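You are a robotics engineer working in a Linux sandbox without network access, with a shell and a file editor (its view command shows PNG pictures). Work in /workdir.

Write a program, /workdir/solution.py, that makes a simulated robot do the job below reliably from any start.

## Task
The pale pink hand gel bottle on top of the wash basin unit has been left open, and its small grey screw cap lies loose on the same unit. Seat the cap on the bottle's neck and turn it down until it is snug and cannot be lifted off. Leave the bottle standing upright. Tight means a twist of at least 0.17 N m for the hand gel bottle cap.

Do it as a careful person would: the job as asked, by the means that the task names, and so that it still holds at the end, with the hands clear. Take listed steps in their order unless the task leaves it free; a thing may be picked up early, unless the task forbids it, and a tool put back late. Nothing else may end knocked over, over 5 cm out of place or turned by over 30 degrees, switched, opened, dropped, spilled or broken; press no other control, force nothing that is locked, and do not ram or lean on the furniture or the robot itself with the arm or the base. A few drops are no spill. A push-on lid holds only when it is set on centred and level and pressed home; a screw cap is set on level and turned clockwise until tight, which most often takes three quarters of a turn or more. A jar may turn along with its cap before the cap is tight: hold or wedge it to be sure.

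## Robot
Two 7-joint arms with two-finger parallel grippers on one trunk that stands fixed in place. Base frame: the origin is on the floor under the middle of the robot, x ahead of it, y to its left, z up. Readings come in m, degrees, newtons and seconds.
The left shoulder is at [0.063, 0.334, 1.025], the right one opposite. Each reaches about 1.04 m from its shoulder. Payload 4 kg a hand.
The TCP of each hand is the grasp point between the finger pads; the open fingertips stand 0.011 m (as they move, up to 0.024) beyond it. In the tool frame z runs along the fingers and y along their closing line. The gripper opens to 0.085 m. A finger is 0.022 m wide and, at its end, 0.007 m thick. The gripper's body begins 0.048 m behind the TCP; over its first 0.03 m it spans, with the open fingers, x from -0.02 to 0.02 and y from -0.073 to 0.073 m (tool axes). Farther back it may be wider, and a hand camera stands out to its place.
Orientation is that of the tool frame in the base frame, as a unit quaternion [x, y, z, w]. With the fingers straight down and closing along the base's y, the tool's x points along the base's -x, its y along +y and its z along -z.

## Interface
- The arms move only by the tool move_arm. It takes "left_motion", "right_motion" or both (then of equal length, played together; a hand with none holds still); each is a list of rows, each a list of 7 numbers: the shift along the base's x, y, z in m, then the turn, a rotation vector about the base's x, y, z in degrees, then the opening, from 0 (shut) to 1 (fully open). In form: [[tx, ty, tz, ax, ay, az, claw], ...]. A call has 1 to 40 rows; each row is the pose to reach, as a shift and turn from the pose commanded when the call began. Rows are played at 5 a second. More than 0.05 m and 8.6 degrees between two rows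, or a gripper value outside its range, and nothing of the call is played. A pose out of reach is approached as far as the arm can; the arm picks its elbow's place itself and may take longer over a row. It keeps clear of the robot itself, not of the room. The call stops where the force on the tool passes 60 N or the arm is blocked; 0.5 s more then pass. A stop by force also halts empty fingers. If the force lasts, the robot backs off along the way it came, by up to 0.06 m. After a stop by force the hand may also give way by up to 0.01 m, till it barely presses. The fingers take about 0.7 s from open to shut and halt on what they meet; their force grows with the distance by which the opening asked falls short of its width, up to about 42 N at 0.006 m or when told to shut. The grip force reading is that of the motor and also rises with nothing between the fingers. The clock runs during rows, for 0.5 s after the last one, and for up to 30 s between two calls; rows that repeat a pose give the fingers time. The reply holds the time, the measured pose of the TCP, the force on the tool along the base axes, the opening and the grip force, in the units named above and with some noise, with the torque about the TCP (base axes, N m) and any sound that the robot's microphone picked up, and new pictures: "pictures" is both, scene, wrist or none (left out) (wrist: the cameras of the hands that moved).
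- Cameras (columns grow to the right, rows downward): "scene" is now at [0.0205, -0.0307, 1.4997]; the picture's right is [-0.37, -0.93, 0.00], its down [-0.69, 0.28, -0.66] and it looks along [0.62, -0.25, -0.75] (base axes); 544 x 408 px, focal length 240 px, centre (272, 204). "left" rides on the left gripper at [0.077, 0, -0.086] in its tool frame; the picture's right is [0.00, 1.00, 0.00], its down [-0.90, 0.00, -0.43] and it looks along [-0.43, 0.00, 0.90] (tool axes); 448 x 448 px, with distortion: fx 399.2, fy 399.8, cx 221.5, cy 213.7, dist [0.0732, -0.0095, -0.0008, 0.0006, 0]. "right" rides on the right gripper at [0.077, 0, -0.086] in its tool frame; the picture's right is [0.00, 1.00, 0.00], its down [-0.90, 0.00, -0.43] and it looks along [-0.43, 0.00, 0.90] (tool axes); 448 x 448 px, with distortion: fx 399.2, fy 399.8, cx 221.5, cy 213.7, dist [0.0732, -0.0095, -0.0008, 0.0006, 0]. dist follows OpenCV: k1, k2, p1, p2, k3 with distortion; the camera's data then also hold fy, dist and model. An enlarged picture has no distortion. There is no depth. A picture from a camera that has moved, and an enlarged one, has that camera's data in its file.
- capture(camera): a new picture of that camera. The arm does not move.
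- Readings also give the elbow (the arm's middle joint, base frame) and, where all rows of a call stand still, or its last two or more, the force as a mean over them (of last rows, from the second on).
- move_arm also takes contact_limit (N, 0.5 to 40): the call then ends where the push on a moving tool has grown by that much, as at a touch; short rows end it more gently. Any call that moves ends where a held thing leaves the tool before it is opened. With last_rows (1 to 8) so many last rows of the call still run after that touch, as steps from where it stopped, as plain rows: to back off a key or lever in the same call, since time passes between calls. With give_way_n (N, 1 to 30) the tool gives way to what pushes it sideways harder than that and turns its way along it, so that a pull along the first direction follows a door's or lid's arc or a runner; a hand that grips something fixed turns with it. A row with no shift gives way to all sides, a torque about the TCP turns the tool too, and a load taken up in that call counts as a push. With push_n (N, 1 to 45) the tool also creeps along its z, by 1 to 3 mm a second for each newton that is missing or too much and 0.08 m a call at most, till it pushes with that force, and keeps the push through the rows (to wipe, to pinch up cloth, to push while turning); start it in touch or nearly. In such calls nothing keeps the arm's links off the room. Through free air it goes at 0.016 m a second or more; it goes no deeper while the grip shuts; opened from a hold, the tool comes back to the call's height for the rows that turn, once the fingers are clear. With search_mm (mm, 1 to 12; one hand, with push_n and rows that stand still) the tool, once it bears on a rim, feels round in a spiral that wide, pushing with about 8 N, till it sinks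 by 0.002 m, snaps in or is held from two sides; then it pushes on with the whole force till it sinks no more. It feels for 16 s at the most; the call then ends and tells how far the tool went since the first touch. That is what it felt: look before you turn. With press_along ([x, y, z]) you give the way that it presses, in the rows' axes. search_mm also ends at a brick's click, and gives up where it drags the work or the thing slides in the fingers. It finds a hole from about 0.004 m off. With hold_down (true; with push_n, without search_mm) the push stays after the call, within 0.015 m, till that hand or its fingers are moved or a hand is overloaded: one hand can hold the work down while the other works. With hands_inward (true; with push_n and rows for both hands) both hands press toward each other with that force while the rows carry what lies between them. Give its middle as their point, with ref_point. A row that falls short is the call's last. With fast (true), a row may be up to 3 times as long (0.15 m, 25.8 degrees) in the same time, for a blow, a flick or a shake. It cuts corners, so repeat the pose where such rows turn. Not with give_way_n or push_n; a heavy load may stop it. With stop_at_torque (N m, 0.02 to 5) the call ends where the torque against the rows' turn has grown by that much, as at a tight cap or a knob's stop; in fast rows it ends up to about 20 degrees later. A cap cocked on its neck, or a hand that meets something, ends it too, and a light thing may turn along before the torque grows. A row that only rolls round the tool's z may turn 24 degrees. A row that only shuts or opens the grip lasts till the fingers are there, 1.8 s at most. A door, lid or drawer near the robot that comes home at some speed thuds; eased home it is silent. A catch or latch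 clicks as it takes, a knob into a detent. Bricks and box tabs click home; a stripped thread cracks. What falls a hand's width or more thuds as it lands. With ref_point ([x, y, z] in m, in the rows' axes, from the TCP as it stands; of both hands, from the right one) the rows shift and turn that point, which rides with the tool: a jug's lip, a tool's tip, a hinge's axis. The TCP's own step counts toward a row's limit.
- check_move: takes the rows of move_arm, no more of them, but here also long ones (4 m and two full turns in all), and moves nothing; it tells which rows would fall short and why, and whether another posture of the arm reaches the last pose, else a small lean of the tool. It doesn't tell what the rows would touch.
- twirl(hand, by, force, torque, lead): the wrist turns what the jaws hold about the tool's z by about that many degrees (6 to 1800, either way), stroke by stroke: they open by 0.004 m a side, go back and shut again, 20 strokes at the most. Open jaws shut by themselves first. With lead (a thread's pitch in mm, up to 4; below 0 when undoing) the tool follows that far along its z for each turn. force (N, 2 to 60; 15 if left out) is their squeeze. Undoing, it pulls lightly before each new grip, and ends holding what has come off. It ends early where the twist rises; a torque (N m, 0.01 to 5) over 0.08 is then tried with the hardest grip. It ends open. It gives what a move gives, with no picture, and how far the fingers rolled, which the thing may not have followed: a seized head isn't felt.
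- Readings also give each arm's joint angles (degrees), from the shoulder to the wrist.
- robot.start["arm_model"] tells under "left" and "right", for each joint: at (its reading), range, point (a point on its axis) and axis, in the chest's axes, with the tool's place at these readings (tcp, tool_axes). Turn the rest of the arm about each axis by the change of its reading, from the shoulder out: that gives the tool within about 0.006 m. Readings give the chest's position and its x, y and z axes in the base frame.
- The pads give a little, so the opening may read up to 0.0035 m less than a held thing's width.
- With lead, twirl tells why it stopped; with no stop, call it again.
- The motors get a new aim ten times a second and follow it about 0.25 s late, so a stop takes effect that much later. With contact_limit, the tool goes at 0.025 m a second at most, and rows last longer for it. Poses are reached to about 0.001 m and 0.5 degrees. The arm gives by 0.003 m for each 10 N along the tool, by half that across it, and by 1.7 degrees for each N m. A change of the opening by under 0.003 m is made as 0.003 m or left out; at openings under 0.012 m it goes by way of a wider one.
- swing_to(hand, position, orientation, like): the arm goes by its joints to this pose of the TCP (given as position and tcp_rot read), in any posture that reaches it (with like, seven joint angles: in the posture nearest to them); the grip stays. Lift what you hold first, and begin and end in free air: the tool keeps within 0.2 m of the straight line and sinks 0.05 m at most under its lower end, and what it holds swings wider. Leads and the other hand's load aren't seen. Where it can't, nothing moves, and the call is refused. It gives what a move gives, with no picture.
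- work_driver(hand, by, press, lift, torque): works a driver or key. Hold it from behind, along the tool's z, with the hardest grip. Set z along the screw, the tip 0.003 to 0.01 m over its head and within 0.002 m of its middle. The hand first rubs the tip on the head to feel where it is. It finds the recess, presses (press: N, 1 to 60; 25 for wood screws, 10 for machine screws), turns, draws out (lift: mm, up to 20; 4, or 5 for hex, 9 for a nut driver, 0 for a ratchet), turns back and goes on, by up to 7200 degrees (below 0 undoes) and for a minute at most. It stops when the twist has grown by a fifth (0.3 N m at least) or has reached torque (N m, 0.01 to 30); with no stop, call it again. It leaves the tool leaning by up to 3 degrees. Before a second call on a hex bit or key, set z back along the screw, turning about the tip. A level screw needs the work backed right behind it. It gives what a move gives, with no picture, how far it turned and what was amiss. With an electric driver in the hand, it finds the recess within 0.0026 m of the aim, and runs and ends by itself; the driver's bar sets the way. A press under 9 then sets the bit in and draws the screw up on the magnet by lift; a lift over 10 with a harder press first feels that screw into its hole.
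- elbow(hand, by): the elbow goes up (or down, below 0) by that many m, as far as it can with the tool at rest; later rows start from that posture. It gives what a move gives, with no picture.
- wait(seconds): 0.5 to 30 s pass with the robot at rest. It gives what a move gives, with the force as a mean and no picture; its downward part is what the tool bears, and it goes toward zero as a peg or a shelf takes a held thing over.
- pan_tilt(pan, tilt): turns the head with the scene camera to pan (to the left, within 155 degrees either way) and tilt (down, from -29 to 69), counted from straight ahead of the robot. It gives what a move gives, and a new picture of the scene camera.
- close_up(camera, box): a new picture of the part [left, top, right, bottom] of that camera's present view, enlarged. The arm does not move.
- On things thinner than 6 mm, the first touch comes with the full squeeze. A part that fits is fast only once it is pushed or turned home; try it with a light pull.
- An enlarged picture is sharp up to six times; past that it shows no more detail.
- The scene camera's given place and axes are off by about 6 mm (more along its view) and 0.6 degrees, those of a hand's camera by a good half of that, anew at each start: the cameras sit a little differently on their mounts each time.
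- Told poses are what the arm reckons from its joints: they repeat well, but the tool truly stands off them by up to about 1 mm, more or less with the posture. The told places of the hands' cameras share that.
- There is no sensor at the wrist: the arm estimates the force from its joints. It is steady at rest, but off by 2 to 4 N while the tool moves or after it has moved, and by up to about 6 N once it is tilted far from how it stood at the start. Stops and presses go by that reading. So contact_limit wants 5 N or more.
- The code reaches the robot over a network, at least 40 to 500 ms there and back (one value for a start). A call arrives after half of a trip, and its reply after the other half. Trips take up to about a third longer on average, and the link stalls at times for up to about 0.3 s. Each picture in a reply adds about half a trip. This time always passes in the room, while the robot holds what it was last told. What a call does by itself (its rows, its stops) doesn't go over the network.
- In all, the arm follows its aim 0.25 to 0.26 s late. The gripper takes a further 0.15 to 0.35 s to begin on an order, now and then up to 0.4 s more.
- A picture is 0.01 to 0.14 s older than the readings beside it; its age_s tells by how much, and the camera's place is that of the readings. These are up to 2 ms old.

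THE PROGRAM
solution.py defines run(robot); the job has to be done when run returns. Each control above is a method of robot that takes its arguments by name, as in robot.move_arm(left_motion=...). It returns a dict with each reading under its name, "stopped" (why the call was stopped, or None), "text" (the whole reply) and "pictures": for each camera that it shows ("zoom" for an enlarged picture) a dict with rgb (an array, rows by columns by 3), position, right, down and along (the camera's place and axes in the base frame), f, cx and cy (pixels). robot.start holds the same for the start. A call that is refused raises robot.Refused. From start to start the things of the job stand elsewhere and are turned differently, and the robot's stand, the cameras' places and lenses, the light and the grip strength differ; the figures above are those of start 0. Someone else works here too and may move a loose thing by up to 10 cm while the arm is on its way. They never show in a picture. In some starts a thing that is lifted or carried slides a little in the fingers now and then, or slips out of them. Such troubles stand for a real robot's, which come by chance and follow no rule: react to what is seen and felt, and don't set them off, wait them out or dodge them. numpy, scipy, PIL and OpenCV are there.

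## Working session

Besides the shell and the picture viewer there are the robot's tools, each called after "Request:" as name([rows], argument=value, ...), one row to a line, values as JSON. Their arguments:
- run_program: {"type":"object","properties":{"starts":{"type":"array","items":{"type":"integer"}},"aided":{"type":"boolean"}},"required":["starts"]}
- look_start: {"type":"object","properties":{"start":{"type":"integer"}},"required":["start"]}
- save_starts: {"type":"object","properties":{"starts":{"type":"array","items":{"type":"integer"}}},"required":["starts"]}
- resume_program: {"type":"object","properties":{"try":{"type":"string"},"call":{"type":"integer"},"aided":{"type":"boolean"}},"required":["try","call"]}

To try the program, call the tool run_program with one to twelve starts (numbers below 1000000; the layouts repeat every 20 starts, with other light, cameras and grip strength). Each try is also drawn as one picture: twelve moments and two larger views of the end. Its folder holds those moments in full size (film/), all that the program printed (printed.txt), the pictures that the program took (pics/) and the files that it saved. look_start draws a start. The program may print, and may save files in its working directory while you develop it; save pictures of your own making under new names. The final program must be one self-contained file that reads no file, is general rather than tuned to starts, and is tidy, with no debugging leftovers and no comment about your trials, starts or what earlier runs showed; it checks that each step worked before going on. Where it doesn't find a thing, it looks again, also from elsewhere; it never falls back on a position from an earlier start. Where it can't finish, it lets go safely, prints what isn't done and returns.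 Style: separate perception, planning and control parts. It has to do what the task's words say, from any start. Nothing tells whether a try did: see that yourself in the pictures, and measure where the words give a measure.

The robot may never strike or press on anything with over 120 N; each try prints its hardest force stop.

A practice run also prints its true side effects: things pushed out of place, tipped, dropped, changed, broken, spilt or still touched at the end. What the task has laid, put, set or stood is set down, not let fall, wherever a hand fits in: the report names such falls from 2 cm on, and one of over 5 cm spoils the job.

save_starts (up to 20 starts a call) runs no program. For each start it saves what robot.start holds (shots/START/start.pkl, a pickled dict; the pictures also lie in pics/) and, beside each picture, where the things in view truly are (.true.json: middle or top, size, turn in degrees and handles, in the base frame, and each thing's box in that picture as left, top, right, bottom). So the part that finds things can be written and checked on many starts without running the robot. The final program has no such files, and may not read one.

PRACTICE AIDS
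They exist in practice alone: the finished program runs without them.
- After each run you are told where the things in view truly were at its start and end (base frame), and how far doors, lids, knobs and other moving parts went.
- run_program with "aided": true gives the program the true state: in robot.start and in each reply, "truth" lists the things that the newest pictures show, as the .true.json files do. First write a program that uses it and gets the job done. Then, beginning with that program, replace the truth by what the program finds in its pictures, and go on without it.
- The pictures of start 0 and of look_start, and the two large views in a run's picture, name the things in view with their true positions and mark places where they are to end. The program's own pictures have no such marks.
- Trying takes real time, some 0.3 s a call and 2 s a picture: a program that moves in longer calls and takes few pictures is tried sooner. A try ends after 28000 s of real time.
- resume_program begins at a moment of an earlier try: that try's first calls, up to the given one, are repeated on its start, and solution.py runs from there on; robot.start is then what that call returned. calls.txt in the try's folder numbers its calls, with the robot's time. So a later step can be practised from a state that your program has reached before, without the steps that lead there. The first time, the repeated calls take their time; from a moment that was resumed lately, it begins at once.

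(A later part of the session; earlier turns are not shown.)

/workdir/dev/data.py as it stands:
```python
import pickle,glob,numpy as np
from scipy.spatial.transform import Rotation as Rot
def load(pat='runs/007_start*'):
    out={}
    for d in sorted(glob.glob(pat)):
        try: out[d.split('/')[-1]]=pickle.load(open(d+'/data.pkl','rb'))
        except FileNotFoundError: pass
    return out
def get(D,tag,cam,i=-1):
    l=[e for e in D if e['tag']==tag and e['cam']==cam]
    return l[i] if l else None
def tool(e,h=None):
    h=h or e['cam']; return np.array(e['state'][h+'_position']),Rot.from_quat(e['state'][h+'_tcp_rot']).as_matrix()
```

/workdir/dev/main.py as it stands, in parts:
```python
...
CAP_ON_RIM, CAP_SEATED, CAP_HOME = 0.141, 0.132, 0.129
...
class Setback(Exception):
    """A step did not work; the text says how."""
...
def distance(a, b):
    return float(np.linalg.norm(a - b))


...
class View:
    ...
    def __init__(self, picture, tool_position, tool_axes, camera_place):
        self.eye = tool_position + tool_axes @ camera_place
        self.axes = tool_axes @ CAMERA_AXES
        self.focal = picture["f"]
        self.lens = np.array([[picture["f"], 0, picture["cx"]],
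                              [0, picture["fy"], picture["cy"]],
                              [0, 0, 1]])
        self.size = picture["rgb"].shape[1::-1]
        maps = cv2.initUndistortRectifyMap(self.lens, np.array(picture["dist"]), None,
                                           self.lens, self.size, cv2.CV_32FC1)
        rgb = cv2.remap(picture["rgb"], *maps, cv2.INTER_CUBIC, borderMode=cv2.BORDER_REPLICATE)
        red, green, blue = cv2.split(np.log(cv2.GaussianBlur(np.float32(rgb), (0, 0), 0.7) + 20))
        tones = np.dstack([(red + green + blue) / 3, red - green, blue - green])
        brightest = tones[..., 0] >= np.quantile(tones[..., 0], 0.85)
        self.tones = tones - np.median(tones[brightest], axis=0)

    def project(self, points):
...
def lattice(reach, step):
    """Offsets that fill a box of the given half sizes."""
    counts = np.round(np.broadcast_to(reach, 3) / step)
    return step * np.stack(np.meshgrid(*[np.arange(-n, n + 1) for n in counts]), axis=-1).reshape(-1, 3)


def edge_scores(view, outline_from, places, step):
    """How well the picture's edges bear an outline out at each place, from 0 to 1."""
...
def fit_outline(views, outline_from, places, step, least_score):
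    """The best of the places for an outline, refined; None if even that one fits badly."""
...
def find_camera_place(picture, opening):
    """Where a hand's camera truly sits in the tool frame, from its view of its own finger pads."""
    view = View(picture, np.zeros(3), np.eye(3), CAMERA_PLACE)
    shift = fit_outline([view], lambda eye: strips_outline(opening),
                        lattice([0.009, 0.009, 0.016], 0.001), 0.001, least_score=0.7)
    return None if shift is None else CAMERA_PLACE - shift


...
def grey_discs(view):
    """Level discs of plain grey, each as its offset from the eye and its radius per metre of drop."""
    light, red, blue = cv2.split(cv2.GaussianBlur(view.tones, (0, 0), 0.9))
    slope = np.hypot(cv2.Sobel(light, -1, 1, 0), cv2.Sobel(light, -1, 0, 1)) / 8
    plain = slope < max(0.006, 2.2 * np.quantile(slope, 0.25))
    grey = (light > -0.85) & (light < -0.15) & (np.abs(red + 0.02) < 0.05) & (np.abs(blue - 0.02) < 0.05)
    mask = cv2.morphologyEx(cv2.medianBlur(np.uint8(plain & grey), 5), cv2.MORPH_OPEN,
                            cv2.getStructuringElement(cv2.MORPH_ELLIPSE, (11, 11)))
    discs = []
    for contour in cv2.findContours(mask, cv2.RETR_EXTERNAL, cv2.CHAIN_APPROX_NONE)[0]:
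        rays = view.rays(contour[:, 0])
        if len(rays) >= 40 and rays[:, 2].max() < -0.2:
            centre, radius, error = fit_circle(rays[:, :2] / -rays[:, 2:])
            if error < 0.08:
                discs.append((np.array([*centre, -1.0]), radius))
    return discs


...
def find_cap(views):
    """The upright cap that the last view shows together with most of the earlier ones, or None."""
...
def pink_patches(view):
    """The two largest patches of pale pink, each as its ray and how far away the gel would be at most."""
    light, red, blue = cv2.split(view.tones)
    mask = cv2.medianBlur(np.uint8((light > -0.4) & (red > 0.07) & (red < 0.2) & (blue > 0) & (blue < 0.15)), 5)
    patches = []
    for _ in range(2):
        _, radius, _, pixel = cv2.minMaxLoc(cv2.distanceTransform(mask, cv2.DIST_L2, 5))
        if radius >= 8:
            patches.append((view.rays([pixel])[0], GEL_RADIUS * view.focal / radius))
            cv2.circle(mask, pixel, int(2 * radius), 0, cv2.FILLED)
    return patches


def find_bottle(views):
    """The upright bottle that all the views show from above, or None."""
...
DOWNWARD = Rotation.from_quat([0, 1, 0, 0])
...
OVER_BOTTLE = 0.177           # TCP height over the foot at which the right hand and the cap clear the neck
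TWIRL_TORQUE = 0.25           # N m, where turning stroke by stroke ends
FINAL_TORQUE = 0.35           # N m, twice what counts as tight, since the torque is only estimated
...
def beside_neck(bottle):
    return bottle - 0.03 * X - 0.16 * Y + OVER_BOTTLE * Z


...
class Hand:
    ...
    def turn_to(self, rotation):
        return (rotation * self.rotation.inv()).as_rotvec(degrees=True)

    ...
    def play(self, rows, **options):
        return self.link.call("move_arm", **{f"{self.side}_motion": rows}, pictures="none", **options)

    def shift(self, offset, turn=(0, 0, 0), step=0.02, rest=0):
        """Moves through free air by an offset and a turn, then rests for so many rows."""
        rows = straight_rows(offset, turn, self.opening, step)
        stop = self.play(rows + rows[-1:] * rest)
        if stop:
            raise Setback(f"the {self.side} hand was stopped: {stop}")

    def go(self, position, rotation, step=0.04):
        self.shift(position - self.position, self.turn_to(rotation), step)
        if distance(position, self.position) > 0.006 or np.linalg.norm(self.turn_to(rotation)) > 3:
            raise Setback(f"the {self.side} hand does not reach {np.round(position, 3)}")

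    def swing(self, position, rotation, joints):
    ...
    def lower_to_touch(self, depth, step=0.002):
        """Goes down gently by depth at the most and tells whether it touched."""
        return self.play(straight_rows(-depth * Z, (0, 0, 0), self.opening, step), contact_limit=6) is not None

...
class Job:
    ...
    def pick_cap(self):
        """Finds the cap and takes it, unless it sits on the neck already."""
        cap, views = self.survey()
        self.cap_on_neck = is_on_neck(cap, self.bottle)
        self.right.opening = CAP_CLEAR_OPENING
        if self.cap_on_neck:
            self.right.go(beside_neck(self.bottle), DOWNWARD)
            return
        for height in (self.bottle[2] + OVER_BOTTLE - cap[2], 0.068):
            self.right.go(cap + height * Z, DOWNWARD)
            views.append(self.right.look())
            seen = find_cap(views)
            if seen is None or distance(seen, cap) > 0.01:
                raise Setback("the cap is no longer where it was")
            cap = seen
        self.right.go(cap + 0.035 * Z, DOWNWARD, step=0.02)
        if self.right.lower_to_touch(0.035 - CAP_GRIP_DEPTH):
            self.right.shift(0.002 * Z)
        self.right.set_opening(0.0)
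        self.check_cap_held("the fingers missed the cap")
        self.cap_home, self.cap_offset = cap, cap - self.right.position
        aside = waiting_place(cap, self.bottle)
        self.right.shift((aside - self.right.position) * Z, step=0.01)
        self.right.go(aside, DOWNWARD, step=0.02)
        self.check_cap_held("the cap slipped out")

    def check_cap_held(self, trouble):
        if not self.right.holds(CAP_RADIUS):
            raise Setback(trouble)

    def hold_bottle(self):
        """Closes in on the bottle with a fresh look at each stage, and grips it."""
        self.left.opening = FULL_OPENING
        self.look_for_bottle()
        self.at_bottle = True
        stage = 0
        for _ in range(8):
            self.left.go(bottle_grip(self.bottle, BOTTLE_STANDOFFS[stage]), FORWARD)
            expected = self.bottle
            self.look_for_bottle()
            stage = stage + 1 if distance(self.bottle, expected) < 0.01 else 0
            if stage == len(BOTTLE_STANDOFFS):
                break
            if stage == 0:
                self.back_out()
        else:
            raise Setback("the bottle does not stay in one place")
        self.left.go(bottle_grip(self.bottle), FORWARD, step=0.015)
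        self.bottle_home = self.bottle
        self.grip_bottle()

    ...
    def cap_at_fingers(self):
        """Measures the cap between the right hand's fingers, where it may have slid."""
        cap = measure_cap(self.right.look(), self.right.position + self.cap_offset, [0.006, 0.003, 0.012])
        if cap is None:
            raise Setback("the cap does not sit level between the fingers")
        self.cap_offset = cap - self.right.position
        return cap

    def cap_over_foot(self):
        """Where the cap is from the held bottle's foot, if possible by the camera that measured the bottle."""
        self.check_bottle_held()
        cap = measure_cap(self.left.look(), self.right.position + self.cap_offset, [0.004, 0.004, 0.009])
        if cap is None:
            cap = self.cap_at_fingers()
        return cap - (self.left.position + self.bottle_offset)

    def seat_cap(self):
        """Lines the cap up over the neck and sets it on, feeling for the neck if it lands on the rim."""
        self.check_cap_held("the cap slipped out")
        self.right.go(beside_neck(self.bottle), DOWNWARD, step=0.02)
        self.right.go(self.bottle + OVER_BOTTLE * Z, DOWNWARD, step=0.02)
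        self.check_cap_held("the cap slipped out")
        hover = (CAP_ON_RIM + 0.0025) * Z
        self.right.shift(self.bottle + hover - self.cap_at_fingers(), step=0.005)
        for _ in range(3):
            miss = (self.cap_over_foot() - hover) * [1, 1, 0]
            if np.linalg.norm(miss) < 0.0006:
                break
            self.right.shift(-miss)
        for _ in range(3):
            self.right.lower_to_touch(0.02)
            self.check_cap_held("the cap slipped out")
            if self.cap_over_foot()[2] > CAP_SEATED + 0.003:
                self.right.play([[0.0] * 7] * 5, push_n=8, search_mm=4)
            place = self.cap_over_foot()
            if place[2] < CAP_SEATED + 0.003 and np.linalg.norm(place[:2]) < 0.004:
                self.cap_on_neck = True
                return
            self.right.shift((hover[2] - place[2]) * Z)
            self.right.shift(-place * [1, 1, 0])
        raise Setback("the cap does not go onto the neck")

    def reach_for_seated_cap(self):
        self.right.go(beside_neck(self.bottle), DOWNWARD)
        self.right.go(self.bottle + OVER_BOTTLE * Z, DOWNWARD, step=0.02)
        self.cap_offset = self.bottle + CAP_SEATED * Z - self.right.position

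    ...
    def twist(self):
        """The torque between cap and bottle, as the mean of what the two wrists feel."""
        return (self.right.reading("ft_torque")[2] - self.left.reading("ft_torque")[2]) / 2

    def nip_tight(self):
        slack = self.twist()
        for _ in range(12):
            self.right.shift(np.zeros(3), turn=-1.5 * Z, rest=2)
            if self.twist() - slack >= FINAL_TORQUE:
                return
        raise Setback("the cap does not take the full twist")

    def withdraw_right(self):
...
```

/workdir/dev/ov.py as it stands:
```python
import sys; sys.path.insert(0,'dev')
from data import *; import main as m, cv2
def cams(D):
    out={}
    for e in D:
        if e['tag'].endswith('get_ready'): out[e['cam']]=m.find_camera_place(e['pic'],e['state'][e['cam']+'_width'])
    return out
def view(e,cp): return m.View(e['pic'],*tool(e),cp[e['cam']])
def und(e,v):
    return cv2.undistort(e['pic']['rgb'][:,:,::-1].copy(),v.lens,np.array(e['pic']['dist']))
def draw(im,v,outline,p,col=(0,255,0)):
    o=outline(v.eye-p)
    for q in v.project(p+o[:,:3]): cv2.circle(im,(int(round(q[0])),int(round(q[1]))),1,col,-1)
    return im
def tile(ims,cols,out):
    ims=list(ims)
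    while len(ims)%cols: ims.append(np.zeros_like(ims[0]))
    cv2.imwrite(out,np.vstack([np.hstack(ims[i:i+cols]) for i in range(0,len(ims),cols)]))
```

```bash
cd /workdir && python - <<'E'
p='dev/main.py'; s=open(p).read()
def rep(a,b):
    global s
    assert s.count(a)==1,(s.count(a),a); s=s.replace(a,b)
rep('''        brightest = tones[..., 0] >= np.quantile(tones[..., 0], 0.85)
        self.tones = tones - np.median(tones[brightest], axis=0)
''','''        unclipped = tones[rgb.max(axis=2) < 245]
        brightest = unclipped[unclipped[:, 0] >= np.quantile(unclipped[:, 0], 0.85)]
        self.tones = tones - np.float32([np.quantile(tones[..., 0], 0.92), *np.median(brightest, axis=0)[1:]])
''')
rep('''    grey = (light > -0.85) & (light < -0.15) & (np.abs(red + 0.02) < 0.05) & (np.abs(blue - 0.02) < 0.05)
''','''    grey = (light > -0.85) & (light < -0.12) & (np.abs(red + 0.02) < 0.08) & (np.abs(blue - 0.025) < 0.08)
''')
rep('''    mask = cv2.medianBlur(np.uint8((light > -0.4) & (red > 0.07) & (red < 0.2) & (blue > 0) & (blue < 0.15)), 5)
''','''    pink = (light > -0.4) & (red + blue > 0.09) & (red > 0.02) & (red < 0.2) & (blue > 0) & (blue < 0.15)
    mask = cv2.medianBlur(np.uint8(pink), 5)
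''')
rep('''        self.shift(position - self.position, self.turn_to(rotation), step)
        if distance(position, self.position) > 0.006 or np.linalg.norm(self.turn_to(rotation)) > 3:
            raise Setback(f"the {self.side} hand does not reach {np.round(position, 3)}")
''','''        """Moves straight to a pose; a second move makes up for an aim that a push has left off."""
        for tolerance in (0.003, 0.006):
            self.shift(position - self.position, self.turn_to(rotation), step)
            if distance(position, self.position) < tolerance and np.linalg.norm(self.turn_to(rotation)) < 3:
                return
        raise Setback(f"the {self.side} hand does not reach {np.round(position, 3)}")
''')
a=s.index('    def seat_cap(self):'); b=s.index('    def reach_for_seated_cap')
s=s[:a]+'''    def line_up_cap(self):
        """Brings the cap from over the bottle to just above the rim of the neck."""
        self.check_cap_held("the cap slipped out")
        miss = self.cap_at_fingers() - (self.bottle + (CAP_ON_RIM + 0.0025) * Z)
        self.right.go(self.right.position - miss, DOWNWARD, step=0.005)
        for _ in range(3):
            miss = self.cap_over_foot() * [1, 1, 0]
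            if np.linalg.norm(miss) < 0.0006:
                return
            self.right.shift(-miss)

    def cap_is_seated(self):
        self.check_cap_held("the cap slipped out")
        place = self.cap_over_foot()
        return place[2] < CAP_SEATED + 0.003 and np.linalg.norm(place[:2]) < 0.004

    def seat_cap(self):
        """Sets the cap onto the neck, feeling for the way in if it lands on the rim."""
        self.move_over_neck()
        for _ in range(3):
            self.line_up_cap()
            self.right.lower_to_touch(0.02)
            self.cap_on_neck = self.cap_is_seated()
            if not self.cap_on_neck:
                self.right.play([[0.0] * 7] * 5, push_n=8, search_mm=4)
                self.cap_on_neck = self.cap_is_seated()
            if self.cap_on_neck:
                return
            self.right.shift(0.018 * Z, step=0.005)
        raise Setback("the cap does not go onto the neck")

    def move_over_neck(self):
        self.right.go(beside_neck(self.bottle), DOWNWARD, step=0.02)
        self.right.go(self.bottle + OVER_BOTTLE * Z, DOWNWARD, step=0.02)

'''+s[b:]
rep('''        self.right.go(beside_neck(self.bottle), DOWNWARD)
        self.right.go(self.bottle + OVER_BOTTLE * Z, DOWNWARD, step=0.02)
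        self.cap_offset = self.bottle''','''        self.move_over_neck()
        self.cap_offset = self.bottle''')
rep('''        slack = self.twist()
        for _ in range(12):
            self.right.shift(np.zeros(3), turn=-1.5 * Z, rest=2)
            if self.twist() - slack >= FINAL_TORQUE:
                return
        raise Setback("the cap does not take the full twist")
''','''        """Turns on in small steps to the final torque, or as near to it as the fingers' hold allows."""
        slack, peak = self.twist(), 0.0
        for _ in range(12):
            self.right.shift(np.zeros(3), turn=-1.5 * Z, rest=2)
            peak = max(peak, self.twist() - slack)
            if peak >= FINAL_TORQUE:
                return
        if peak < TWIRL_TORQUE:
            raise Setback("the cap does not take the full twist")
''')
open(p,'w').write(s)
E
cat dev/main.py dev/harness.py > solution.py; python -c "import solution"
cat > dev/t20.py <<'E'
from ov import *
import time
np.set_printoptions(suppress=True,precision=1,linewidth=250)
bad=0
for k,D in load(sys.argv[1]).items():
    if k[:3] in('006','007'):
        e=get(D,'near','right',0); cp={'right':m.find_camera_place(e['pic'],e['state']['right_width'])}
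        E=[get(D,tag,'right',0) for tag in('survey','survey2','above','near')]
    else:
        cp=cams(D); E=[e for e in D if e['tag'].startswith('pick_cap')][:4]
    V=[view(e,cp) for e in E]; e=E[1]
    c=np.array(e['truth']['cap']['centre']); b=np.array(e['truth']['bottle']['centre']); b[2]=.828
    R=[m.find_cap(V[:i]) for i in(2,3,4)]; B=m.find_bottle(V[:2])
    err=[99 if p is None else np.linalg.norm(p-c)*1000 for p in R]+[99 if B is None else np.linalg.norm(B-b)*1000]
    print(k[:3]+k[9:],np.array(err),[len(m.grey_discs(v)) for v in V],end='; ')
E
python dev/t20.py 'runs/0[01][679 0]_start*'
```

```text
0061 [1.6 3.1 5.  3.1] [1, 1, 1, 1]; 00610 [0.4 1.8 0.7 0.7] [1, 1, 1, 1]; 00611 [3.8 2.  2.4 2.4] [1, 1, 1, 1]; 00619 [7.5 4.2 2.7 3.4] [1, 1, 1, 1]; 0062 [2.2 4.  2.2 3. ] [1, 1, 1, 1]; 0063 [2.5 1.5 0.9 2.1] [1, 1, 1, 1]; 0064 [1.1 1.7 1.8 1.4] [1, 1, 3, 1]; 0065 [1.4 0.8 1.2 2.7] [1, 1, 1, 1]; 0066 [2.8 1.  1.4 1.4] [1, 1, 2, 1]; 0067 [2.3 2.3 2.  3. ] [1, 1, 1, 2]; 0068 [2.8 2.7 3.1 2.7] [1, 1, 1, 1]; 0069 [2.2 2.7 2.7 2.4] [1, 1, 1, 1]; 00712 [3.1 2.4 1.4 2.7] [1, 2, 2, 1]; 00713 [0.5 0.7 3.4 1.3] [1, 1, 1, 1]; 00714 [1.7 1.8 1.8 2. ] [1, 1, 2, 2]; 00715 [0.7 0.6 2.3 1.9] [1, 2, 1, 1]; 00716 [2.9 1.9 1.1 2.8] [1, 1, 2, 2]; 00717 [3.5 3.7 2.7 2.4] [1, 1, 3, 2]; 00718 [2.4 1.7 1.2 4.8] [1, 1, 2, 1]; 00720 [3.  1.4 1.8 2.7] [1, 1, 2, 1]; 00721 [4.6 3.4 0.8 2.3] [1, 1, 1, 1]; 00722 [3.2 3.1 1.3 2.9] [1, 1, 1, 1]; 00728 [2.1 1.2 0.8 0.9] [2, 1, 1, 1]; 00739 [2.7 1.8 2.9 2.2] [1, 1, 1, 1]; 0091 [6.  6.  7.1 5.5] [1, 1, 2, 1]; 00912 [3.1 2.3 1.2 2.5] [1, 1, 1, 1]; 00917 [3.6 2.3 1.2 3.4] [1, 2, 2, 1]; 00923 [2.4 1.2 1.1 1.9] [2, 1, 2, 1]; 01012 [4.4 3.3 1.5 2.1] [1, 1, 1, 2]; 01024 [2.7 2.9 1.  1.9] [1, 3, 2, 1]; 01025 [3.8 4.6 4.4 3.4] [1, 2, 1, 1]; 01026 [6.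  3.2 3.6 4.8] [1, 2, 2, 1]; 01027 [6.5 6.1 2.9 2.8] [1, 1, 1, 1]; 01029 [ 3.9  4.1 99.   4.9] [1, 1, 1, 0]; 01030 [2.9 3.  3.7 2.6] [1, 1, 1, 1]; 01031 [1.9 1.7 3.7 2. ] [1, 1, 2, 2]; 01032 [3.1 3.3 2.9 3.6] [1, 1, 2, 1]; 01033 [3.6 3.6 3.6 6. ] [1, 2, 1, 1]; 01034 [2.  1.2 1.1 2.1] [1, 1, 1, 1]; 01035 [1.2 2.3 1.  0.9] [1, 1, 2, 1]; 
```

Request:
run_program(starts=[29,123,143,127,152,121,139,138,133,128,157,122], aided=true)

```text
start 29: the program ran to its end; ended at 121 s after 81 calls; force stops 0; side effects: none; picture: runs/014_start29/film.png
truly, at the start (base frame, m): hand gel bottle middle [0.666, 0.006, 0.894], turned -70.0 degrees; hand gel bottle cap middle [0.57, -0.005, 0.836], turned 180.0 degrees; washing machine start button middle [0.464, 0.408, 0.76], slid to -0.0 (shut 0.0, open 0.002)
truly, at the end (base frame, m): hand gel bottle middle [0.665, 0.006, 0.895], turned -71.0 degrees; hand gel bottle cap middle [0.665, 0.006, 0.957], turned -90.0 degrees; hot basin tap middle [0.85, -0.225, 0.945], turned to 0.0 degrees (shut 0.0, open 150.0); night oil bottle cap middle [0.915, -0.009, 0.936], turned -80.0 degrees; basin plug middle [0.665, -0.402, 0.73], turned 180.0 degrees; nail brush middle [0.925, -0.099, 0.841], turned -100.0 degrees; cold basin tap middle [0.85, -0.427, 0.945], turned to 0.0 degrees (shut 0.0, open 150.0); night oil bottle middle [0.915, -0.009, 0.884], turned -80.0 degrees; yellow toothbrush button middle [0.965, -0.068, 0.95], slid to -0.0 (shut 0.0, open 0.003); toothbrush beaker middle [0.965, -0.169, 0.881], turned -90.0 degrees; toothpaste tube middle [0.981, -0.181, 0.924], turned -90.0 degrees; electric toothbrush middle [0.98, -0.074, 0.96], turned -110.0 degrees; face wash tube middle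 [0.975, -0.337, 0.917], turned -110.0 degrees
truly, parts that move: washing machine start button slides from 0 (shut) to 2 (open) mm: -0 at the start, -0 to -0 on the way, -0 at the end; hot basin tap turns from 0 (shut) to 150 (open) degrees: 0 at the start, 0 to 0 on the way, 0 at the end; yellow toothbrush button slides from 0 (shut) to 3 (open) mm: -0 at the start, -0 to -0 on the way, -0 at the end; cold basin tap turns from 0 (shut) to 150 (open) degrees: 0 at the start, 0 to 0 on the way, 0 at the end
Done: the cap is tight on the upright bottle.

start 123: the program ran to its end; ended at 134 s after 78 calls; force stops 0; side effects: none; picture: runs/014_start123/film.png
truly, at the start (base frame, m): hand gel bottle middle [0.605, 0.058, 0.894], turned -172.0 degrees; hand gel bottle cap middle [0.52, 0.045, 0.836], turned 180.0 degrees; washing machine start button middle [0.414, 0.458, 0.76], slid to -0.0 (shut 0.0, open 0.002)
truly, at the end (base frame, m): hand gel bottle middle [0.605, 0.058, 0.895], turned -172.0 degrees; hand gel bottle cap middle [0.605, 0.058, 0.957], turned -90.0 degrees; hot basin tap middle [0.8, -0.175, 0.945], turned to 0.0 degrees (shut 0.0, open 150.0); night oil bottle cap middle [0.865, 0.041, 0.936], turned -80.0 degrees; nail brush middle [0.875, -0.049, 0.841], turned -100.0 degrees; night oil bottle middle [0.865, 0.041, 0.884], turned -80.0 degrees; cold basin tap middle [0.8, -0.377, 0.945], turned to 0.0 degrees (shut 0.0, open 150.0); yellow toothbrush button middle [0.915, -0.018, 0.95], slid to -0.0 (shut 0.0, open 0.003); basin plug middle [0.615, -0.352, 0.73], turned 180.0 degrees; toothbrush beaker middle [0.915, -0.119, 0.881], turned -90.0 degrees; toothpaste tube middle [0.931, -0.131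, 0.924], turned -90.0 degrees; electric toothbrush middle [0.93, -0.024, 0.96], turned -110.0 degrees; cleansing water bottle cap middle [0.95, 0.056, 1.007], turned -80.0 degrees; face wash tube middle [0.925, -0.287, 0.917], turned -110.0 degrees; cleansing water bottle middle [0.95, 0.056, 0.92], turned -80.0 degrees
truly, parts that move: washing machine start button slides from 0 (shut) to 2 (open) mm: -0 at the start, -0 to -0 on the way, -0 at the end; hot basin tap turns from 0 (shut) to 150 (open) degrees: 0 at the start, 0 to 0 on the way, 0 at the end; yellow toothbrush button slides from 0 (shut) to 3 (open) mm: -0 at the start, -0 to -0 on the way, -0 at the end; cold basin tap turns from 0 (shut) to 150 (open) degrees: 0 at the start, 0 to 0 on the way, 0 at the end
Done: the cap is tight on the upright bottle.

start 143: the program ran to its end; ended at 144 s after 81 calls; force stops 0; side effects: none; picture: runs/014_start143/film.png
truly, at the start (base frame, m): hand gel bottle middle [0.605, 0.058, 0.894], turned -172.0 degrees; hand gel bottle cap middle [0.52, 0.045, 0.836], turned 180.0 degrees; washing machine start button middle [0.414, 0.458, 0.76], slid to -0.0 (shut 0.0, open 0.002)
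truly, at the end (base frame, m): hand gel bottle middle [0.605, 0.058, 0.895], turned -172.0 degrees; hand gel bottle cap middle [0.605, 0.058, 0.957], turned -90.0 degrees; hot basin tap middle [0.8, -0.175, 0.945], turned to 0.0 degrees (shut 0.0, open 150.0); night oil bottle cap middle [0.865, 0.041, 0.936], turned -80.0 degrees; nail brush middle [0.875, -0.049, 0.841], turned -100.0 degrees; night oil bottle middle [0.865, 0.041, 0.884], turned -80.0 degrees; cold basin tap middle [0.8, -0.377, 0.945], turned to 0.0 degrees (shut 0.0, open 150.0); basin plug middle [0.615, -0.352, 0.73], turned 180.0 degrees; yellow toothbrush button middle [0.915, -0.018, 0.95], slid to -0.0 (shut 0.0, open 0.003); toothbrush beaker middle [0.915, -0.119, 0.881], turned -90.0 degrees; toothpaste tube middle [0.931, -0.131, 0.924], turned -90.0 degrees; electric toothbrush middle [0.93, -0.024, 0.96], turned -110.0 degrees; cleansing water bottle cap middle [0.95, 0.056, 1.007], turned -80.0 degrees; face wash tube middle [0.925, -0.287, 0.917], turned -110.0 degrees; cleansing water bottle middle [0.95, 0.056, 0.92], turned -80.0 degrees
truly, parts that move: washing machine start button slides from 0 (shut) to 2 (open) mm: -0 at the start, -0 to -0 on the way, -0 at the end; hot basin tap turns from 0 (shut) to 150 (open) degrees: 0 at the start, 0 to 0 on the way, 0 at the end; yellow toothbrush button slides from 0 (shut) to 3 (open) mm: -0 at the start, -0 to -0 on the way, -0 at the end; cold basin tap turns from 0 (shut) to 150 (open) degrees: 0 at the start, 0 to 0 on the way, 0 at the end
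Done: the cap is tight on the upright bottle.

start 127: the program ran to its end; ended at 149 s after 82 calls; force stops 0; side effects: none; picture: runs/014_start127/film.png
truly, at the start (base frame, m): hand gel bottle middle [0.638, 0.003, 0.894], turned -127.0 degrees; hand gel bottle cap middle [0.52, -0.005, 0.836], turned 180.0 degrees
truly, at the end (base frame, m): hand gel bottle middle [0.638, 0.003, 0.895], turned -128.0 degrees; hand gel bottle cap middle [0.638, 0.003, 0.957], turned -91.0 degrees; hot basin tap middle [0.8, -0.225, 0.945], turned to 0.0 degrees (shut 0.0, open 150.0); night oil bottle cap middle [0.865, -0.009, 0.936], turned -80.0 degrees; nail brush middle [0.875, -0.099, 0.841], turned -100.0 degrees; night oil bottle middle [0.865, -0.009, 0.884], turned -80.0 degrees; yellow toothbrush button middle [0.915, -0.068, 0.95], slid to -0.0 (shut 0.0, open 0.003); cold basin tap middle [0.8, -0.427, 0.945], turned to 0.0 degrees (shut 0.0, open 150.0); toothbrush beaker middle [0.915, -0.169, 0.881], turned -90.0 degrees; toothpaste tube middle [0.931, -0.181, 0.924], turned -90.0 degrees; electric toothbrush middle [0.93, -0.074, 0.96], turned -110.0 degrees; basin plug middle [0.615, -0.402, 0.73], turned 180.0 degrees; face wash tube middle [0.925, -0.337, 0.917], turned -110.0 degrees; cleansing water bottle cap middle [0.95, 0.006, 1.007], turned -80.0 degrees; cleansing water bottle middle [0.95, 0.006, 0.92], turned -80.0 degrees
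truly, parts that move: hot basin tap turns from 0 (shut) to 150 (open) degrees: 0 at the start, 0 to 0 on the way, 0 at the end; washing machine start button slides from 0 (shut) to 2 (open) mm: -0 at the start, -0 to -0 on the way, -0 at the end; yellow toothbrush button slides from 0 (shut) to 3 (open) mm: -0 at the start, -0 to -0 on the way, -0 at the end; cold basin tap turns from 0 (shut) to 150 (open) degrees: 0 at the start, 0 to 0 on the way, 0 at the end
Done: the cap is tight on the upright bottle.

start 152: the program ran to its end; ended at 122 s after 81 calls; force stops 0; side effects: none; picture: runs/014_start152/film.png
truly, at the start (base frame, m): hand gel bottle middle [0.671, 0.001, 0.894], turned -62.0 degrees; hand gel bottle cap middle [0.52, -0.005, 0.836], turned -180.0 degrees; hot basin tap middle [0.8, -0.225, 0.945], turned to 0.0 degrees (shut 0.0, open 150.0)
truly, at the end (base frame, m): hand gel bottle middle [0.671, 0.001, 0.895], turned -63.0 degrees; hand gel bottle cap middle [0.671, 0.001, 0.957], turned -90.0 degrees; night oil bottle cap middle [0.865, -0.008, 0.936], turned -80.0 degrees; nail brush middle [0.875, -0.099, 0.841], turned -100.0 degrees; night oil bottle middle [0.865, -0.008, 0.884], turned -80.0 degrees; yellow toothbrush button middle [0.915, -0.068, 0.95], slid to -0.0 (shut 0.0, open 0.003); cold basin tap middle [0.8, -0.427, 0.945], turned to 0.0 degrees (shut 0.0, open 150.0); toothbrush beaker middle [0.915, -0.168, 0.881], turned -90.0 degrees; toothpaste tube middle [0.931, -0.18, 0.924], turned -90.0 degrees; electric toothbrush middle [0.93, -0.073, 0.96], turned -110.0 degrees; basin plug middle [0.615, -0.402, 0.73], turned -180.0 degrees; face wash tube middle [0.925, -0.337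, 0.917], turned -110.0 degrees; cleansing water bottle cap middle [0.95, 0.006, 1.007], turned -80.0 degrees; cleansing water bottle middle [0.95, 0.006, 0.92], turned -80.0 degrees
truly, parts that move: hot basin tap turns from 0 (shut) to 150 (open) degrees: 0 at the start, 0 to 0 on the way, 0 at the end; washing machine start button slides from 0 (shut) to 2 (open) mm: -0 at the start, -0 to -0 on the way, -0 at the end; yellow toothbrush button slides from 0 (shut) to 3 (open) mm: -0 at the start, -0 to -0 on the way, -0 at the end; cold basin tap turns from 0 (shut) to 150 (open) degrees: 0 at the start, 0 to 0 on the way, 0 at the end
Done: the cap is tight on the upright bottle.

start 121: the program ran to its end; ended at 122 s after 79 calls; force stops 0; side effects: none; picture: runs/014_start121/film.png
truly, at the start (base frame, m): hand gel bottle middle [0.669, 0.052, 0.894], turned 152.0 degrees; hand gel bottle cap middle [0.52, 0.045, 0.836], turned 180.0 degrees
truly, at the end (base frame, m): hand gel bottle middle [0.669, 0.052, 0.895], turned 153.0 degrees; hand gel bottle cap middle [0.669, 0.052, 0.957], turned -89.0 degrees; night oil bottle cap middle [0.865, 0.041, 0.936], turned -80.0 degrees; nail brush middle [0.875, -0.049, 0.841], turned -100.0 degrees; cold basin tap middle [0.8, -0.377, 0.945], turned to 0.0 degrees (shut 0.0, open 150.0); night oil bottle middle [0.865, 0.041, 0.884], turned -80.0 degrees; basin plug middle [0.615, -0.352, 0.73], turned 180.0 degrees; yellow toothbrush button middle [0.915, -0.018, 0.95], slid to -0.0 (shut 0.0, open 0.003); toothbrush beaker middle [0.915, -0.119, 0.881], turned -90.0 degrees; toothpaste tube middle [0.931, -0.131, 0.924], turned -90.0 degrees; electric toothbrush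 middle [0.93, -0.024, 0.96], turned -110.0 degrees; face wash tube middle [0.925, -0.287, 0.917], turned -110.0 degrees; cleansing water bottle cap middle [0.95, 0.056, 1.007], turned -80.0 degrees; cleansing water bottle middle [0.95, 0.056, 0.92], turned -80.0 degrees
truly, parts that move: hot basin tap turns from 0 (shut) to 150 (open) degrees: 0 at the start, 0 to 0 on the way, 0 at the end; washing machine start button slides from 0 (shut) to 2 (open) mm: -0 at the start, -0 to -0 on the way, -0 at the end; yellow toothbrush button slides from 0 (shut) to 3 (open) mm: -0 at the start, -0 to -0 on the way, -0 at the end; cold basin tap turns from 0 (shut) to 150 (open) degrees: 0 at the start, 0 to 0 on the way, 0 at the end
Done: the cap is tight on the upright bottle.

start 139: the program ran to its end; ended at 142 s after 79 calls; force stops 0; side effects: none; picture: runs/014_start139/film.png
truly, at the start (base frame, m): hand gel bottle middle [0.717, 0.051, 0.894], turned 105.0 degrees; hand gel bottle cap middle [0.57, 0.045, 0.836], turned 180.0 degrees
truly, at the end (base frame, m): hand gel bottle middle [0.714, 0.051, 0.895], turned 105.0 degrees; hand gel bottle cap middle [0.714, 0.051, 0.957], turned -90.0 degrees; basin plug middle [0.665, -0.352, 0.73], turned 180.0 degrees; night oil bottle cap middle [0.915, 0.041, 0.936], turned -80.0 degrees; cold basin tap middle [0.85, -0.377, 0.945], turned to 0.0 degrees (shut 0.0, open 150.0); nail brush middle [0.925, -0.049, 0.841], turned -100.0 degrees; night oil bottle middle [0.915, 0.041, 0.884], turned -80.0 degrees; yellow toothbrush button middle [0.965, -0.018, 0.95], slid to -0.0 (shut 0.0, open 0.003); toothbrush beaker middle [0.965, -0.119, 0.881], turned -90.0 degrees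; toothpaste tube middle [0.981, -0.131, 0.924], turned -90.0 degrees; electric toothbrush middle [0.98, -0.024, 0.96], turned -110.0 degrees
truly, parts that move: washing machine start button slides from 0 (shut) to 2 (open) mm: -0 at the start, -0 to -0 on the way, -0 at the end; hot basin tap turns from 0 (shut) to 150 (open) degrees: 0 at the start, 0 to 0 on the way, 0 at the end; yellow toothbrush button slides from 0 (shut) to 3 (open) mm: -0 at the start, -0 to -0 on the way, -0 at the end; cold basin tap turns from 0 (shut) to 150 (open) degrees: 0 at the start, 0 to 0 on the way, 0 at the end
Done: the cap is tight on the upright bottle.

start 138: the program ran to its end; ended at 127 s after 78 calls; force stops 0; side effects: none; picture: runs/014_start138/film.png
truly, at the start (base frame, m): hand gel bottle middle [0.619, 0.052, 0.894], turned 165.0 degrees; hand gel bottle cap middle [0.52, 0.045, 0.836], turned 180.0 degrees
truly, at the end (base frame, m): hand gel bottle middle [0.62, 0.051, 0.895], turned 164.0 degrees; hand gel bottle cap middle [0.62, 0.051, 0.957], turned -90.0 degrees; hot basin tap middle [0.8, -0.175, 0.945], turned to 0.0 degrees (shut 0.0, open 150.0); night oil bottle cap middle [0.865, 0.041, 0.936], turned -80.0 degrees; nail brush middle [0.875, -0.049, 0.841], turned -100.0 degrees; cold basin tap middle [0.8, -0.377, 0.945], turned to 0.0 degrees (shut 0.0, open 150.0); night oil bottle middle [0.865, 0.041, 0.884], turned -80.0 degrees; basin plug middle [0.615, -0.352, 0.73], turned 180.0 degrees; yellow toothbrush button middle [0.915, -0.018, 0.95], slid to -0.0 (shut 0.0, open 0.003); toothbrush beaker middle [0.915, -0.119, 0.881], turned -90.0 degrees; toothpaste tube middle [0.931, -0.131, 0.924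], turned -90.0 degrees; electric toothbrush middle [0.93, -0.024, 0.96], turned -110.0 degrees; face wash tube middle [0.925, -0.287, 0.917], turned -110.0 degrees; cleansing water bottle cap middle [0.95, 0.056, 1.007], turned -80.0 degrees; cleansing water bottle middle [0.95, 0.056, 0.92], turned -80.0 degrees
truly, parts that move: hot basin tap turns from 0 (shut) to 150 (open) degrees: 0 at the start, 0 to 0 on the way, 0 at the end; washing machine start button slides from 0 (shut) to 2 (open) mm: -0 at the start, -0 to -0 on the way, -0 at the end; yellow toothbrush button slides from 0 (shut) to 3 (open) mm: -0 at the start, -0 to -0 on the way, -0 at the end; cold basin tap turns from 0 (shut) to 150 (open) degrees: 0 at the start, 0 to 0 on the way, 0 at the end
Done: the cap is tight on the upright bottle.

start 133: the program ran to its end; ended at 165 s after 108 calls; force stops 0; side effects: none; picture: runs/014_start133/film.png
truly, at the start (base frame, m): hand gel bottle middle [0.672, 0.058, 0.894], turned -178.0 degrees; hand gel bottle cap middle [0.57, 0.045, 0.836], turned 180.0 degrees; hot basin tap middle [0.85, -0.175, 0.945], turned to 0.0 degrees (shut 0.0, open 150.0)
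truly, at the end (base frame, m): hand gel bottle middle [0.672, 0.059, 0.895], turned -173.0 degrees; hand gel bottle cap middle [0.672, 0.059, 0.957], turned -90.0 degrees; hot basin tap middle [0.85, -0.175, 0.945], turned to 0.0 degrees (shut 0.0, open 150.0); basin plug middle [0.665, -0.352, 0.73], turned 180.0 degrees; night oil bottle cap middle [0.915, 0.041, 0.936], turned -80.0 degrees; cold basin tap middle [0.85, -0.377, 0.945], turned to 0.0 degrees (shut 0.0, open 150.0); nail brush middle [0.925, -0.049, 0.841], turned -100.0 degrees; night oil bottle middle [0.915, 0.041, 0.884], turned -80.0 degrees; yellow toothbrush button middle [0.965, -0.018, 0.95], slid to -0.0 (shut 0.0, open 0.003); toothbrush beaker middle [0.965, -0.119, 0.881], turned -90.0 degrees; toothpaste tube middle [0.981, -0.131, 0.924], turned -90.0 degrees
truly, parts that move: hot basin tap turns from 0 (shut) to 150 (open) degrees: 0 at the start, 0 to 0 on the way, 0 at the end; yellow toothbrush button slides from 0 (shut) to 3 (open) mm: -0 at the start, -0 to -0 on the way, -0 at the end; cold basin tap turns from 0 (shut) to 150 (open) degrees: 0 at the start, 0 to 0 on the way, 0 at the end
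Setback: the bottle is no longer in the left hand's view.
Done: the cap is tight on the upright bottle.

start 128: the program ran to its end; ended at 135 s after 83 calls; force stops 0; side effects: none; picture: runs/014_start128/film.png
truly, at the start (base frame, m): hand gel bottle middle [0.667, 0.053, 0.894], turned -53.0 degrees; hand gel bottle cap middle [0.52, 0.045, 0.836], turned 180.0 degrees; washing machine start button middle [0.414, 0.458, 0.76], slid to -0.0 (shut 0.0, open 0.002)
truly, at the end (base frame, m): hand gel bottle middle [0.666, 0.053, 0.895], turned -53.0 degrees; hand gel bottle cap middle [0.666, 0.053, 0.957], turned -90.0 degrees; night oil bottle cap middle [0.865, 0.041, 0.936], turned -80.0 degrees; nail brush middle [0.875, -0.049, 0.841], turned -100.0 degrees; cold basin tap middle [0.8, -0.377, 0.945], turned to 0.0 degrees (shut 0.0, open 150.0); night oil bottle middle [0.865, 0.041, 0.884], turned -80.0 degrees; basin plug middle [0.615, -0.352, 0.73], turned 180.0 degrees; yellow toothbrush button middle [0.915, -0.018, 0.95], slid to -0.0 (shut 0.0, open 0.003); toothbrush beaker middle [0.915, -0.119, 0.881], turned -90.0 degrees; toothpaste tube middle [0.931, -0.131, 0.924], turned -90.0 degrees; electric toothbrush middle [0.93, -0.024, 0.96], turned -110.0 degrees; face wash tube middle [0.925, -0.287, 0.917], turned -110.0 degrees; cleansing water bottle cap middle [0.95, 0.056, 1.007], turned -80.0 degrees; cleansing water bottle middle [0.95, 0.056, 0.92], turned -80.0 degrees
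truly, parts that move: washing machine start button slides from 0 (shut) to 2 (open) mm: -0 at the start, -0 to -0 on the way, -0 at the end; hot basin tap turns from 0 (shut) to 150 (open) degrees: 0 at the start, 0 to 0 on the way, 0 at the end; yellow toothbrush button slides from 0 (shut) to 3 (open) mm: -0 at the start, -0 to -0 on the way, -0 at the end; cold basin tap turns from 0 (shut) to 150 (open) degrees: 0 at the start, 0 to 0 on the way, 0 at the end
Done: the cap is tight on the upright bottle.

start 157: the program ran to its end; ended at 112 s after 75 calls; force stops 0; side effects: none; picture: runs/014_start157/film.png
truly, at the start (base frame, m): hand gel bottle middle [0.621, 0.002, 0.894], turned -55.0 degrees; hand gel bottle cap middle [0.52, -0.005, 0.836], turned 180.0 degrees; washing machine start button middle [0.414, 0.408, 0.76], slid to -0.0 (shut 0.0, open 0.002)
truly, at the end (base frame, m): hand gel bottle middle [0.621, 0.002, 0.895], turned -55.0 degrees; hand gel bottle cap middle [0.621, 0.002, 0.957], turned -89.0 degrees; hot basin tap middle [0.8, -0.225, 0.945], turned to 0.0 degrees (shut 0.0, open 150.0); night oil bottle cap middle [0.865, -0.009, 0.936], turned -80.0 degrees; nail brush middle [0.875, -0.099, 0.841], turned -100.0 degrees; night oil bottle middle [0.865, -0.009, 0.884], turned -80.0 degrees; yellow toothbrush button middle [0.915, -0.068, 0.95], slid to -0.0 (shut 0.0, open 0.003); cold basin tap middle [0.8, -0.427, 0.945], turned to 0.0 degrees (shut 0.0, open 150.0); toothbrush beaker middle [0.915, -0.169, 0.881], turned -90.0 degrees; toothpaste tube middle [0.931, -0.181, 0.924], turned -90.0 degrees; electric toothbrush middle [0.93, -0.074, 0.96], turned -110.0 degrees; basin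 plug middle [0.615, -0.402, 0.73], turned 180.0 degrees; face wash tube middle [0.925, -0.337, 0.917], turned -110.0 degrees; cleansing water bottle cap middle [0.95, 0.006, 1.007], turned -80.0 degrees; cleansing water bottle middle [0.95, 0.006, 0.92], turned -80.0 degrees
truly, parts that move: washing machine start button slides from 0 (shut) to 2 (open) mm: -0 at the start, -0 to -0 on the way, -0 at the end; hot basin tap turns from 0 (shut) to 150 (open) degrees: 0 at the start, 0 to 0 on the way, 0 at the end; yellow toothbrush button slides from 0 (shut) to 3 (open) mm: -0 at the start, -0 to -0 on the way, -0 at the end; cold basin tap turns from 0 (shut) to 150 (open) degrees: 0 at the start, 0 to 0 on the way, 0 at the end
Done: the cap is tight on the upright bottle.

start 122: the program ran to its end; ended at 148 s after 84 calls; force stops 0; side effects: none; picture: runs/014_start122/film.png
truly, at the start (base frame, m): hand gel bottle middle [0.722, 0.008, 0.894], turned -167.0 degrees; hand gel bottle cap middle [0.57, -0.005, 0.836], turned 180.0 degrees; hot basin tap middle [0.85, -0.225, 0.945], turned to 0.0 degrees (shut 0.0, open 150.0)
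truly, at the end (base frame, m): hand gel bottle middle [0.722, 0.008, 0.895], turned -168.0 degrees; hand gel bottle cap middle [0.722, 0.008, 0.957], turned -91.0 degrees; night oil bottle cap middle [0.915, -0.009, 0.936], turned -80.0 degrees; basin plug middle [0.665, -0.402, 0.73], turned 180.0 degrees; nail brush middle [0.925, -0.099, 0.841], turned -100.0 degrees; night oil bottle middle [0.915, -0.009, 0.884], turned -80.0 degrees; cold basin tap middle [0.85, -0.427, 0.945], turned to 0.0 degrees (shut 0.0, open 150.0); yellow toothbrush button middle [0.965, -0.068, 0.95], slid to -0.0 (shut 0.0, open 0.003); toothbrush beaker middle [0.965, -0.169, 0.881], turned -90.0 degrees; toothpaste tube middle [0.981, -0.181, 0.924], turned -90.0 degrees; electric toothbrush middle [0.98, -0.074, 0.96], turned -110.0 degrees; face wash tube middle [0.975, -0.337, 0.917], turned -110.0 degrees
truly, parts that move: hot basin tap turns from 0 (shut) to 150 (open) degrees: 0 at the start, 0 to 0 on the way, 0 at the end; washing machine start button slides from 0 (shut) to 2 (open) mm: -0 at the start, -0 to -0 on the way, -0 at the end; yellow toothbrush button slides from 0 (shut) to 3 (open) mm: -0 at the start, -0 to -0 on the way, -0 at the end; cold basin tap turns from 0 (shut) to 150 (open) degrees: 0 at the start, 0 to 0 on the way, 0 at the end
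Done: the cap is tight on the upright bottle.
```

```bash
cd /workdir && cp dev/main.py dev/main_v1.py; for f in find_camera_place find_bottle find_bottle_again measure_bottle measure_cap; do echo $f $(grep -h "fit $f " runs/014*/log.txt | sed -E 's/.*\] //' | sort | awk '{a[NR]=$0} END{print a[1],a[2],a[3],a[4],a[5],a[6],"med",a[int(NR/2)],"max",a[NR]}'); done; grep "fit" runs/014_start133/log.txt; cat > dev/t21.py <<'E'
from ov import *
D=load('runs/014_start133')['014_start133']; cp=cams(D); ims=[]
E=[e for e in D if e['cam']=='left']
for e in [E[i] for i in (0,1,2,3,5,9)]:
    v=view(e,cp); ims.append(und(e,v))
tile(ims,3,'/tmp/a.png')
E
python dev/t21.py
```

```text
find_camera_place 0.85 0.86 0.86 0.86 0.86 0.87 med 0.88 max 0.90
find_bottle 0.54 0.57 0.58 0.59 0.59 0.60 med 0.60 max 0.69
find_bottle_again 0.43 REJECTED 0.51 0.53 0.54 0.57 0.57 med 0.63 max 0.68
measure_bottle 0.50 0.56 0.56 0.57 0.58 0.59 med 0.62 max 0.68
measure_cap 0.65 0.66 0.66 0.66 0.67 0.67 med 0.73 max 0.79
   fit find_camera_place [0.0039, -0.0039, -0.0036] 0.90
   fit find_camera_place [0.0021, 0.0016, -0.0052] 0.89
   fit find_bottle [0.6727, 0.0566, 0.83] 0.58
   fit find_bottle_again [0.7859, 0.0584, 0.8287] 0.53
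   fit find_bottle_again [0.8877, 0.0419, 0.8283] 0.43 REJECTED
   fit find_bottle [0.6736, 0.0569, 0.8297] 0.57
   fit find_bottle_again [0.6685, 0.0592, 0.8278] 0.61
   fit find_bottle_again [0.6708, 0.0582, 0.8275] 0.51
   fit find_bottle_again [0.6703, 0.0578, 0.8279] 0.64
   fit measure_bottle [0.6704, 0.057, 0.8279] 0.62
   fit measure_bottle [0.671, 0.0567, 0.8275] 0.60
   fit measure_bottle [0.5726, 0.0561, 0.8284] 0.50
   fit measure_bottle [0.5738, 0.0567, 0.8275] 0.60
   fit measure_cap [0.5736, 0.0561, 0.9811] 0.75
   fit measure_cap [0.5739, 0.0565, 0.9703] 0.71
   fit measure_cap [0.574, 0.0566, 0.9587] 0.72
   fit measure_cap [0.5743, 0.0569, 0.9607] 0.77
   fit measure_cap [0.5745, 0.057, 0.9574] 0.76
   fit measure_cap [0.5739, 0.0564, 0.9559] 0.73
   fit measure_cap [0.5745, 0.0565, 0.9556] 0.77
   fit measure_cap [0.5746, 0.0567, 0.957] 0.78
   fit find_bottle_again [0.6713, 0.0588, 0.827] 0.54
   fit measure_cap [0.6712, 0.0586, 0.9555] 0.73
```

View /tmp/a.png

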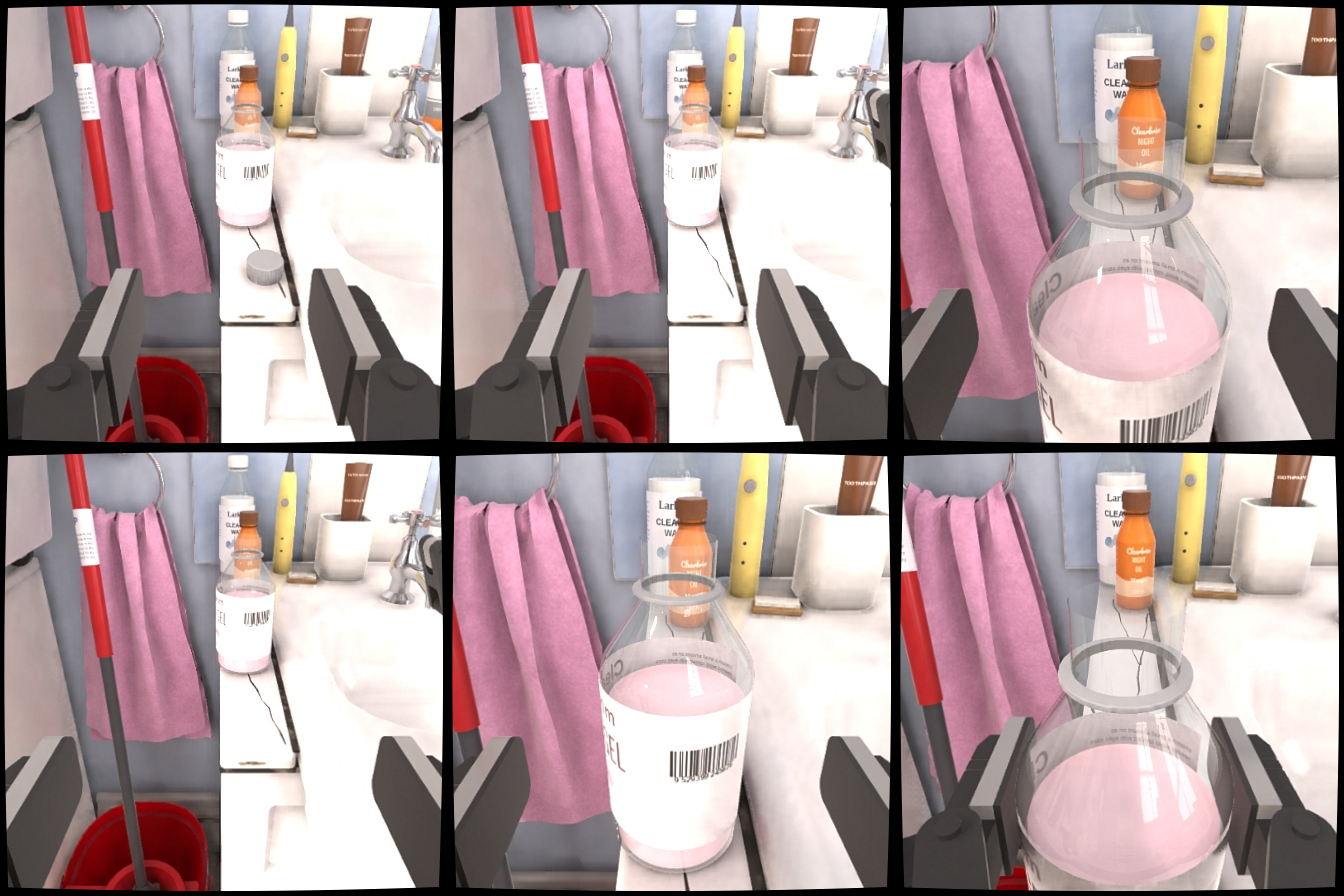

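```bash
cd /workdir && cat > dev/t22.py <<'E'
from ov import *
np.set_printoptions(suppress=True,precision=2,linewidth=250)
def fit(v,P,step):
    p=m.fit_outline([v],m.bottle_outline,P,step,0); return p,m.edge_scores(v,m.bottle_outline,p[None],1e-4)[0]
R={0:[],1:[],2:[]}
for k,D in load('runs/01[04]_start*').items():
    cp=cams(D); E=[e for e in D if 'look_for_bottle' in e['tag']][-3:]
    for i,e in enumerate(E):
        v=view(e,cp); b=np.array(e['truth']['bottle']['centre']); b[2]=.828
        p,s=fit(v,b+[.003,.002,.002]+m.lattice([.008,.008,.004],.002),.002)
        F=[]
        for dx in(-.1,-.07,-.045,-.025,.025,.045,.07,.1):
            q,f=fit(v,b+[dx,0,.001]+m.lattice([.008,.008,.004],.002),.002); F.append(f)
        w,ws=fit(v,b+[.05,.002,.002]+m.lattice([.11,.11,0],.002),.002)
        R[i].append([s,np.linalg.norm(p-b)*1000,np.linalg.norm(w-b)*1000,*F])
for i in R:
    A=np.array(R[i]); print(i,'true',np.sort(A[:,0])[:5],'err',np.sort(A[:,1])[-4:],'wide err',np.sort(A[:,2])[-4:],'\n false max',A[:,3:].max(0),'med',np.median(A[:,3:],0))
E
python dev/t22.py
```

```text
0 true [0.56 0.57 0.58 0.58 0.58] err [2.65 2.68 2.88 3.91] wide err [2.68 2.88 3.91 4.16] 
 false max [0.43 0.39 0.5  0.61 0.62 0.51 0.52 0.54] med [0.36 0.36 0.39 0.56 0.57 0.45 0.48 0.48]
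1 true [0.51 0.62 0.62 0.63 0.63] err [1.39 1.4  1.8  3.35] wide err [  1.8    3.35  11.98 160.38] 
 false max [0.36 0.35 0.4  0.55 0.52 0.45 0.42 0.46] med [0.32 0.31 0.37 0.49 0.48 0.39 0.39 0.4 ]
2 true [0.61 0.62 0.63 0.64 0.64] err [1.65 1.77 1.93 3.05] wide err [1.65 1.77 1.93 3.05] 
 false max [0.22 0.3  0.32 0.43 0.45 0.38 0.43 0.47] med [0.2  0.26 0.28 0.41 0.36 0.34 0.37 0.43]
```

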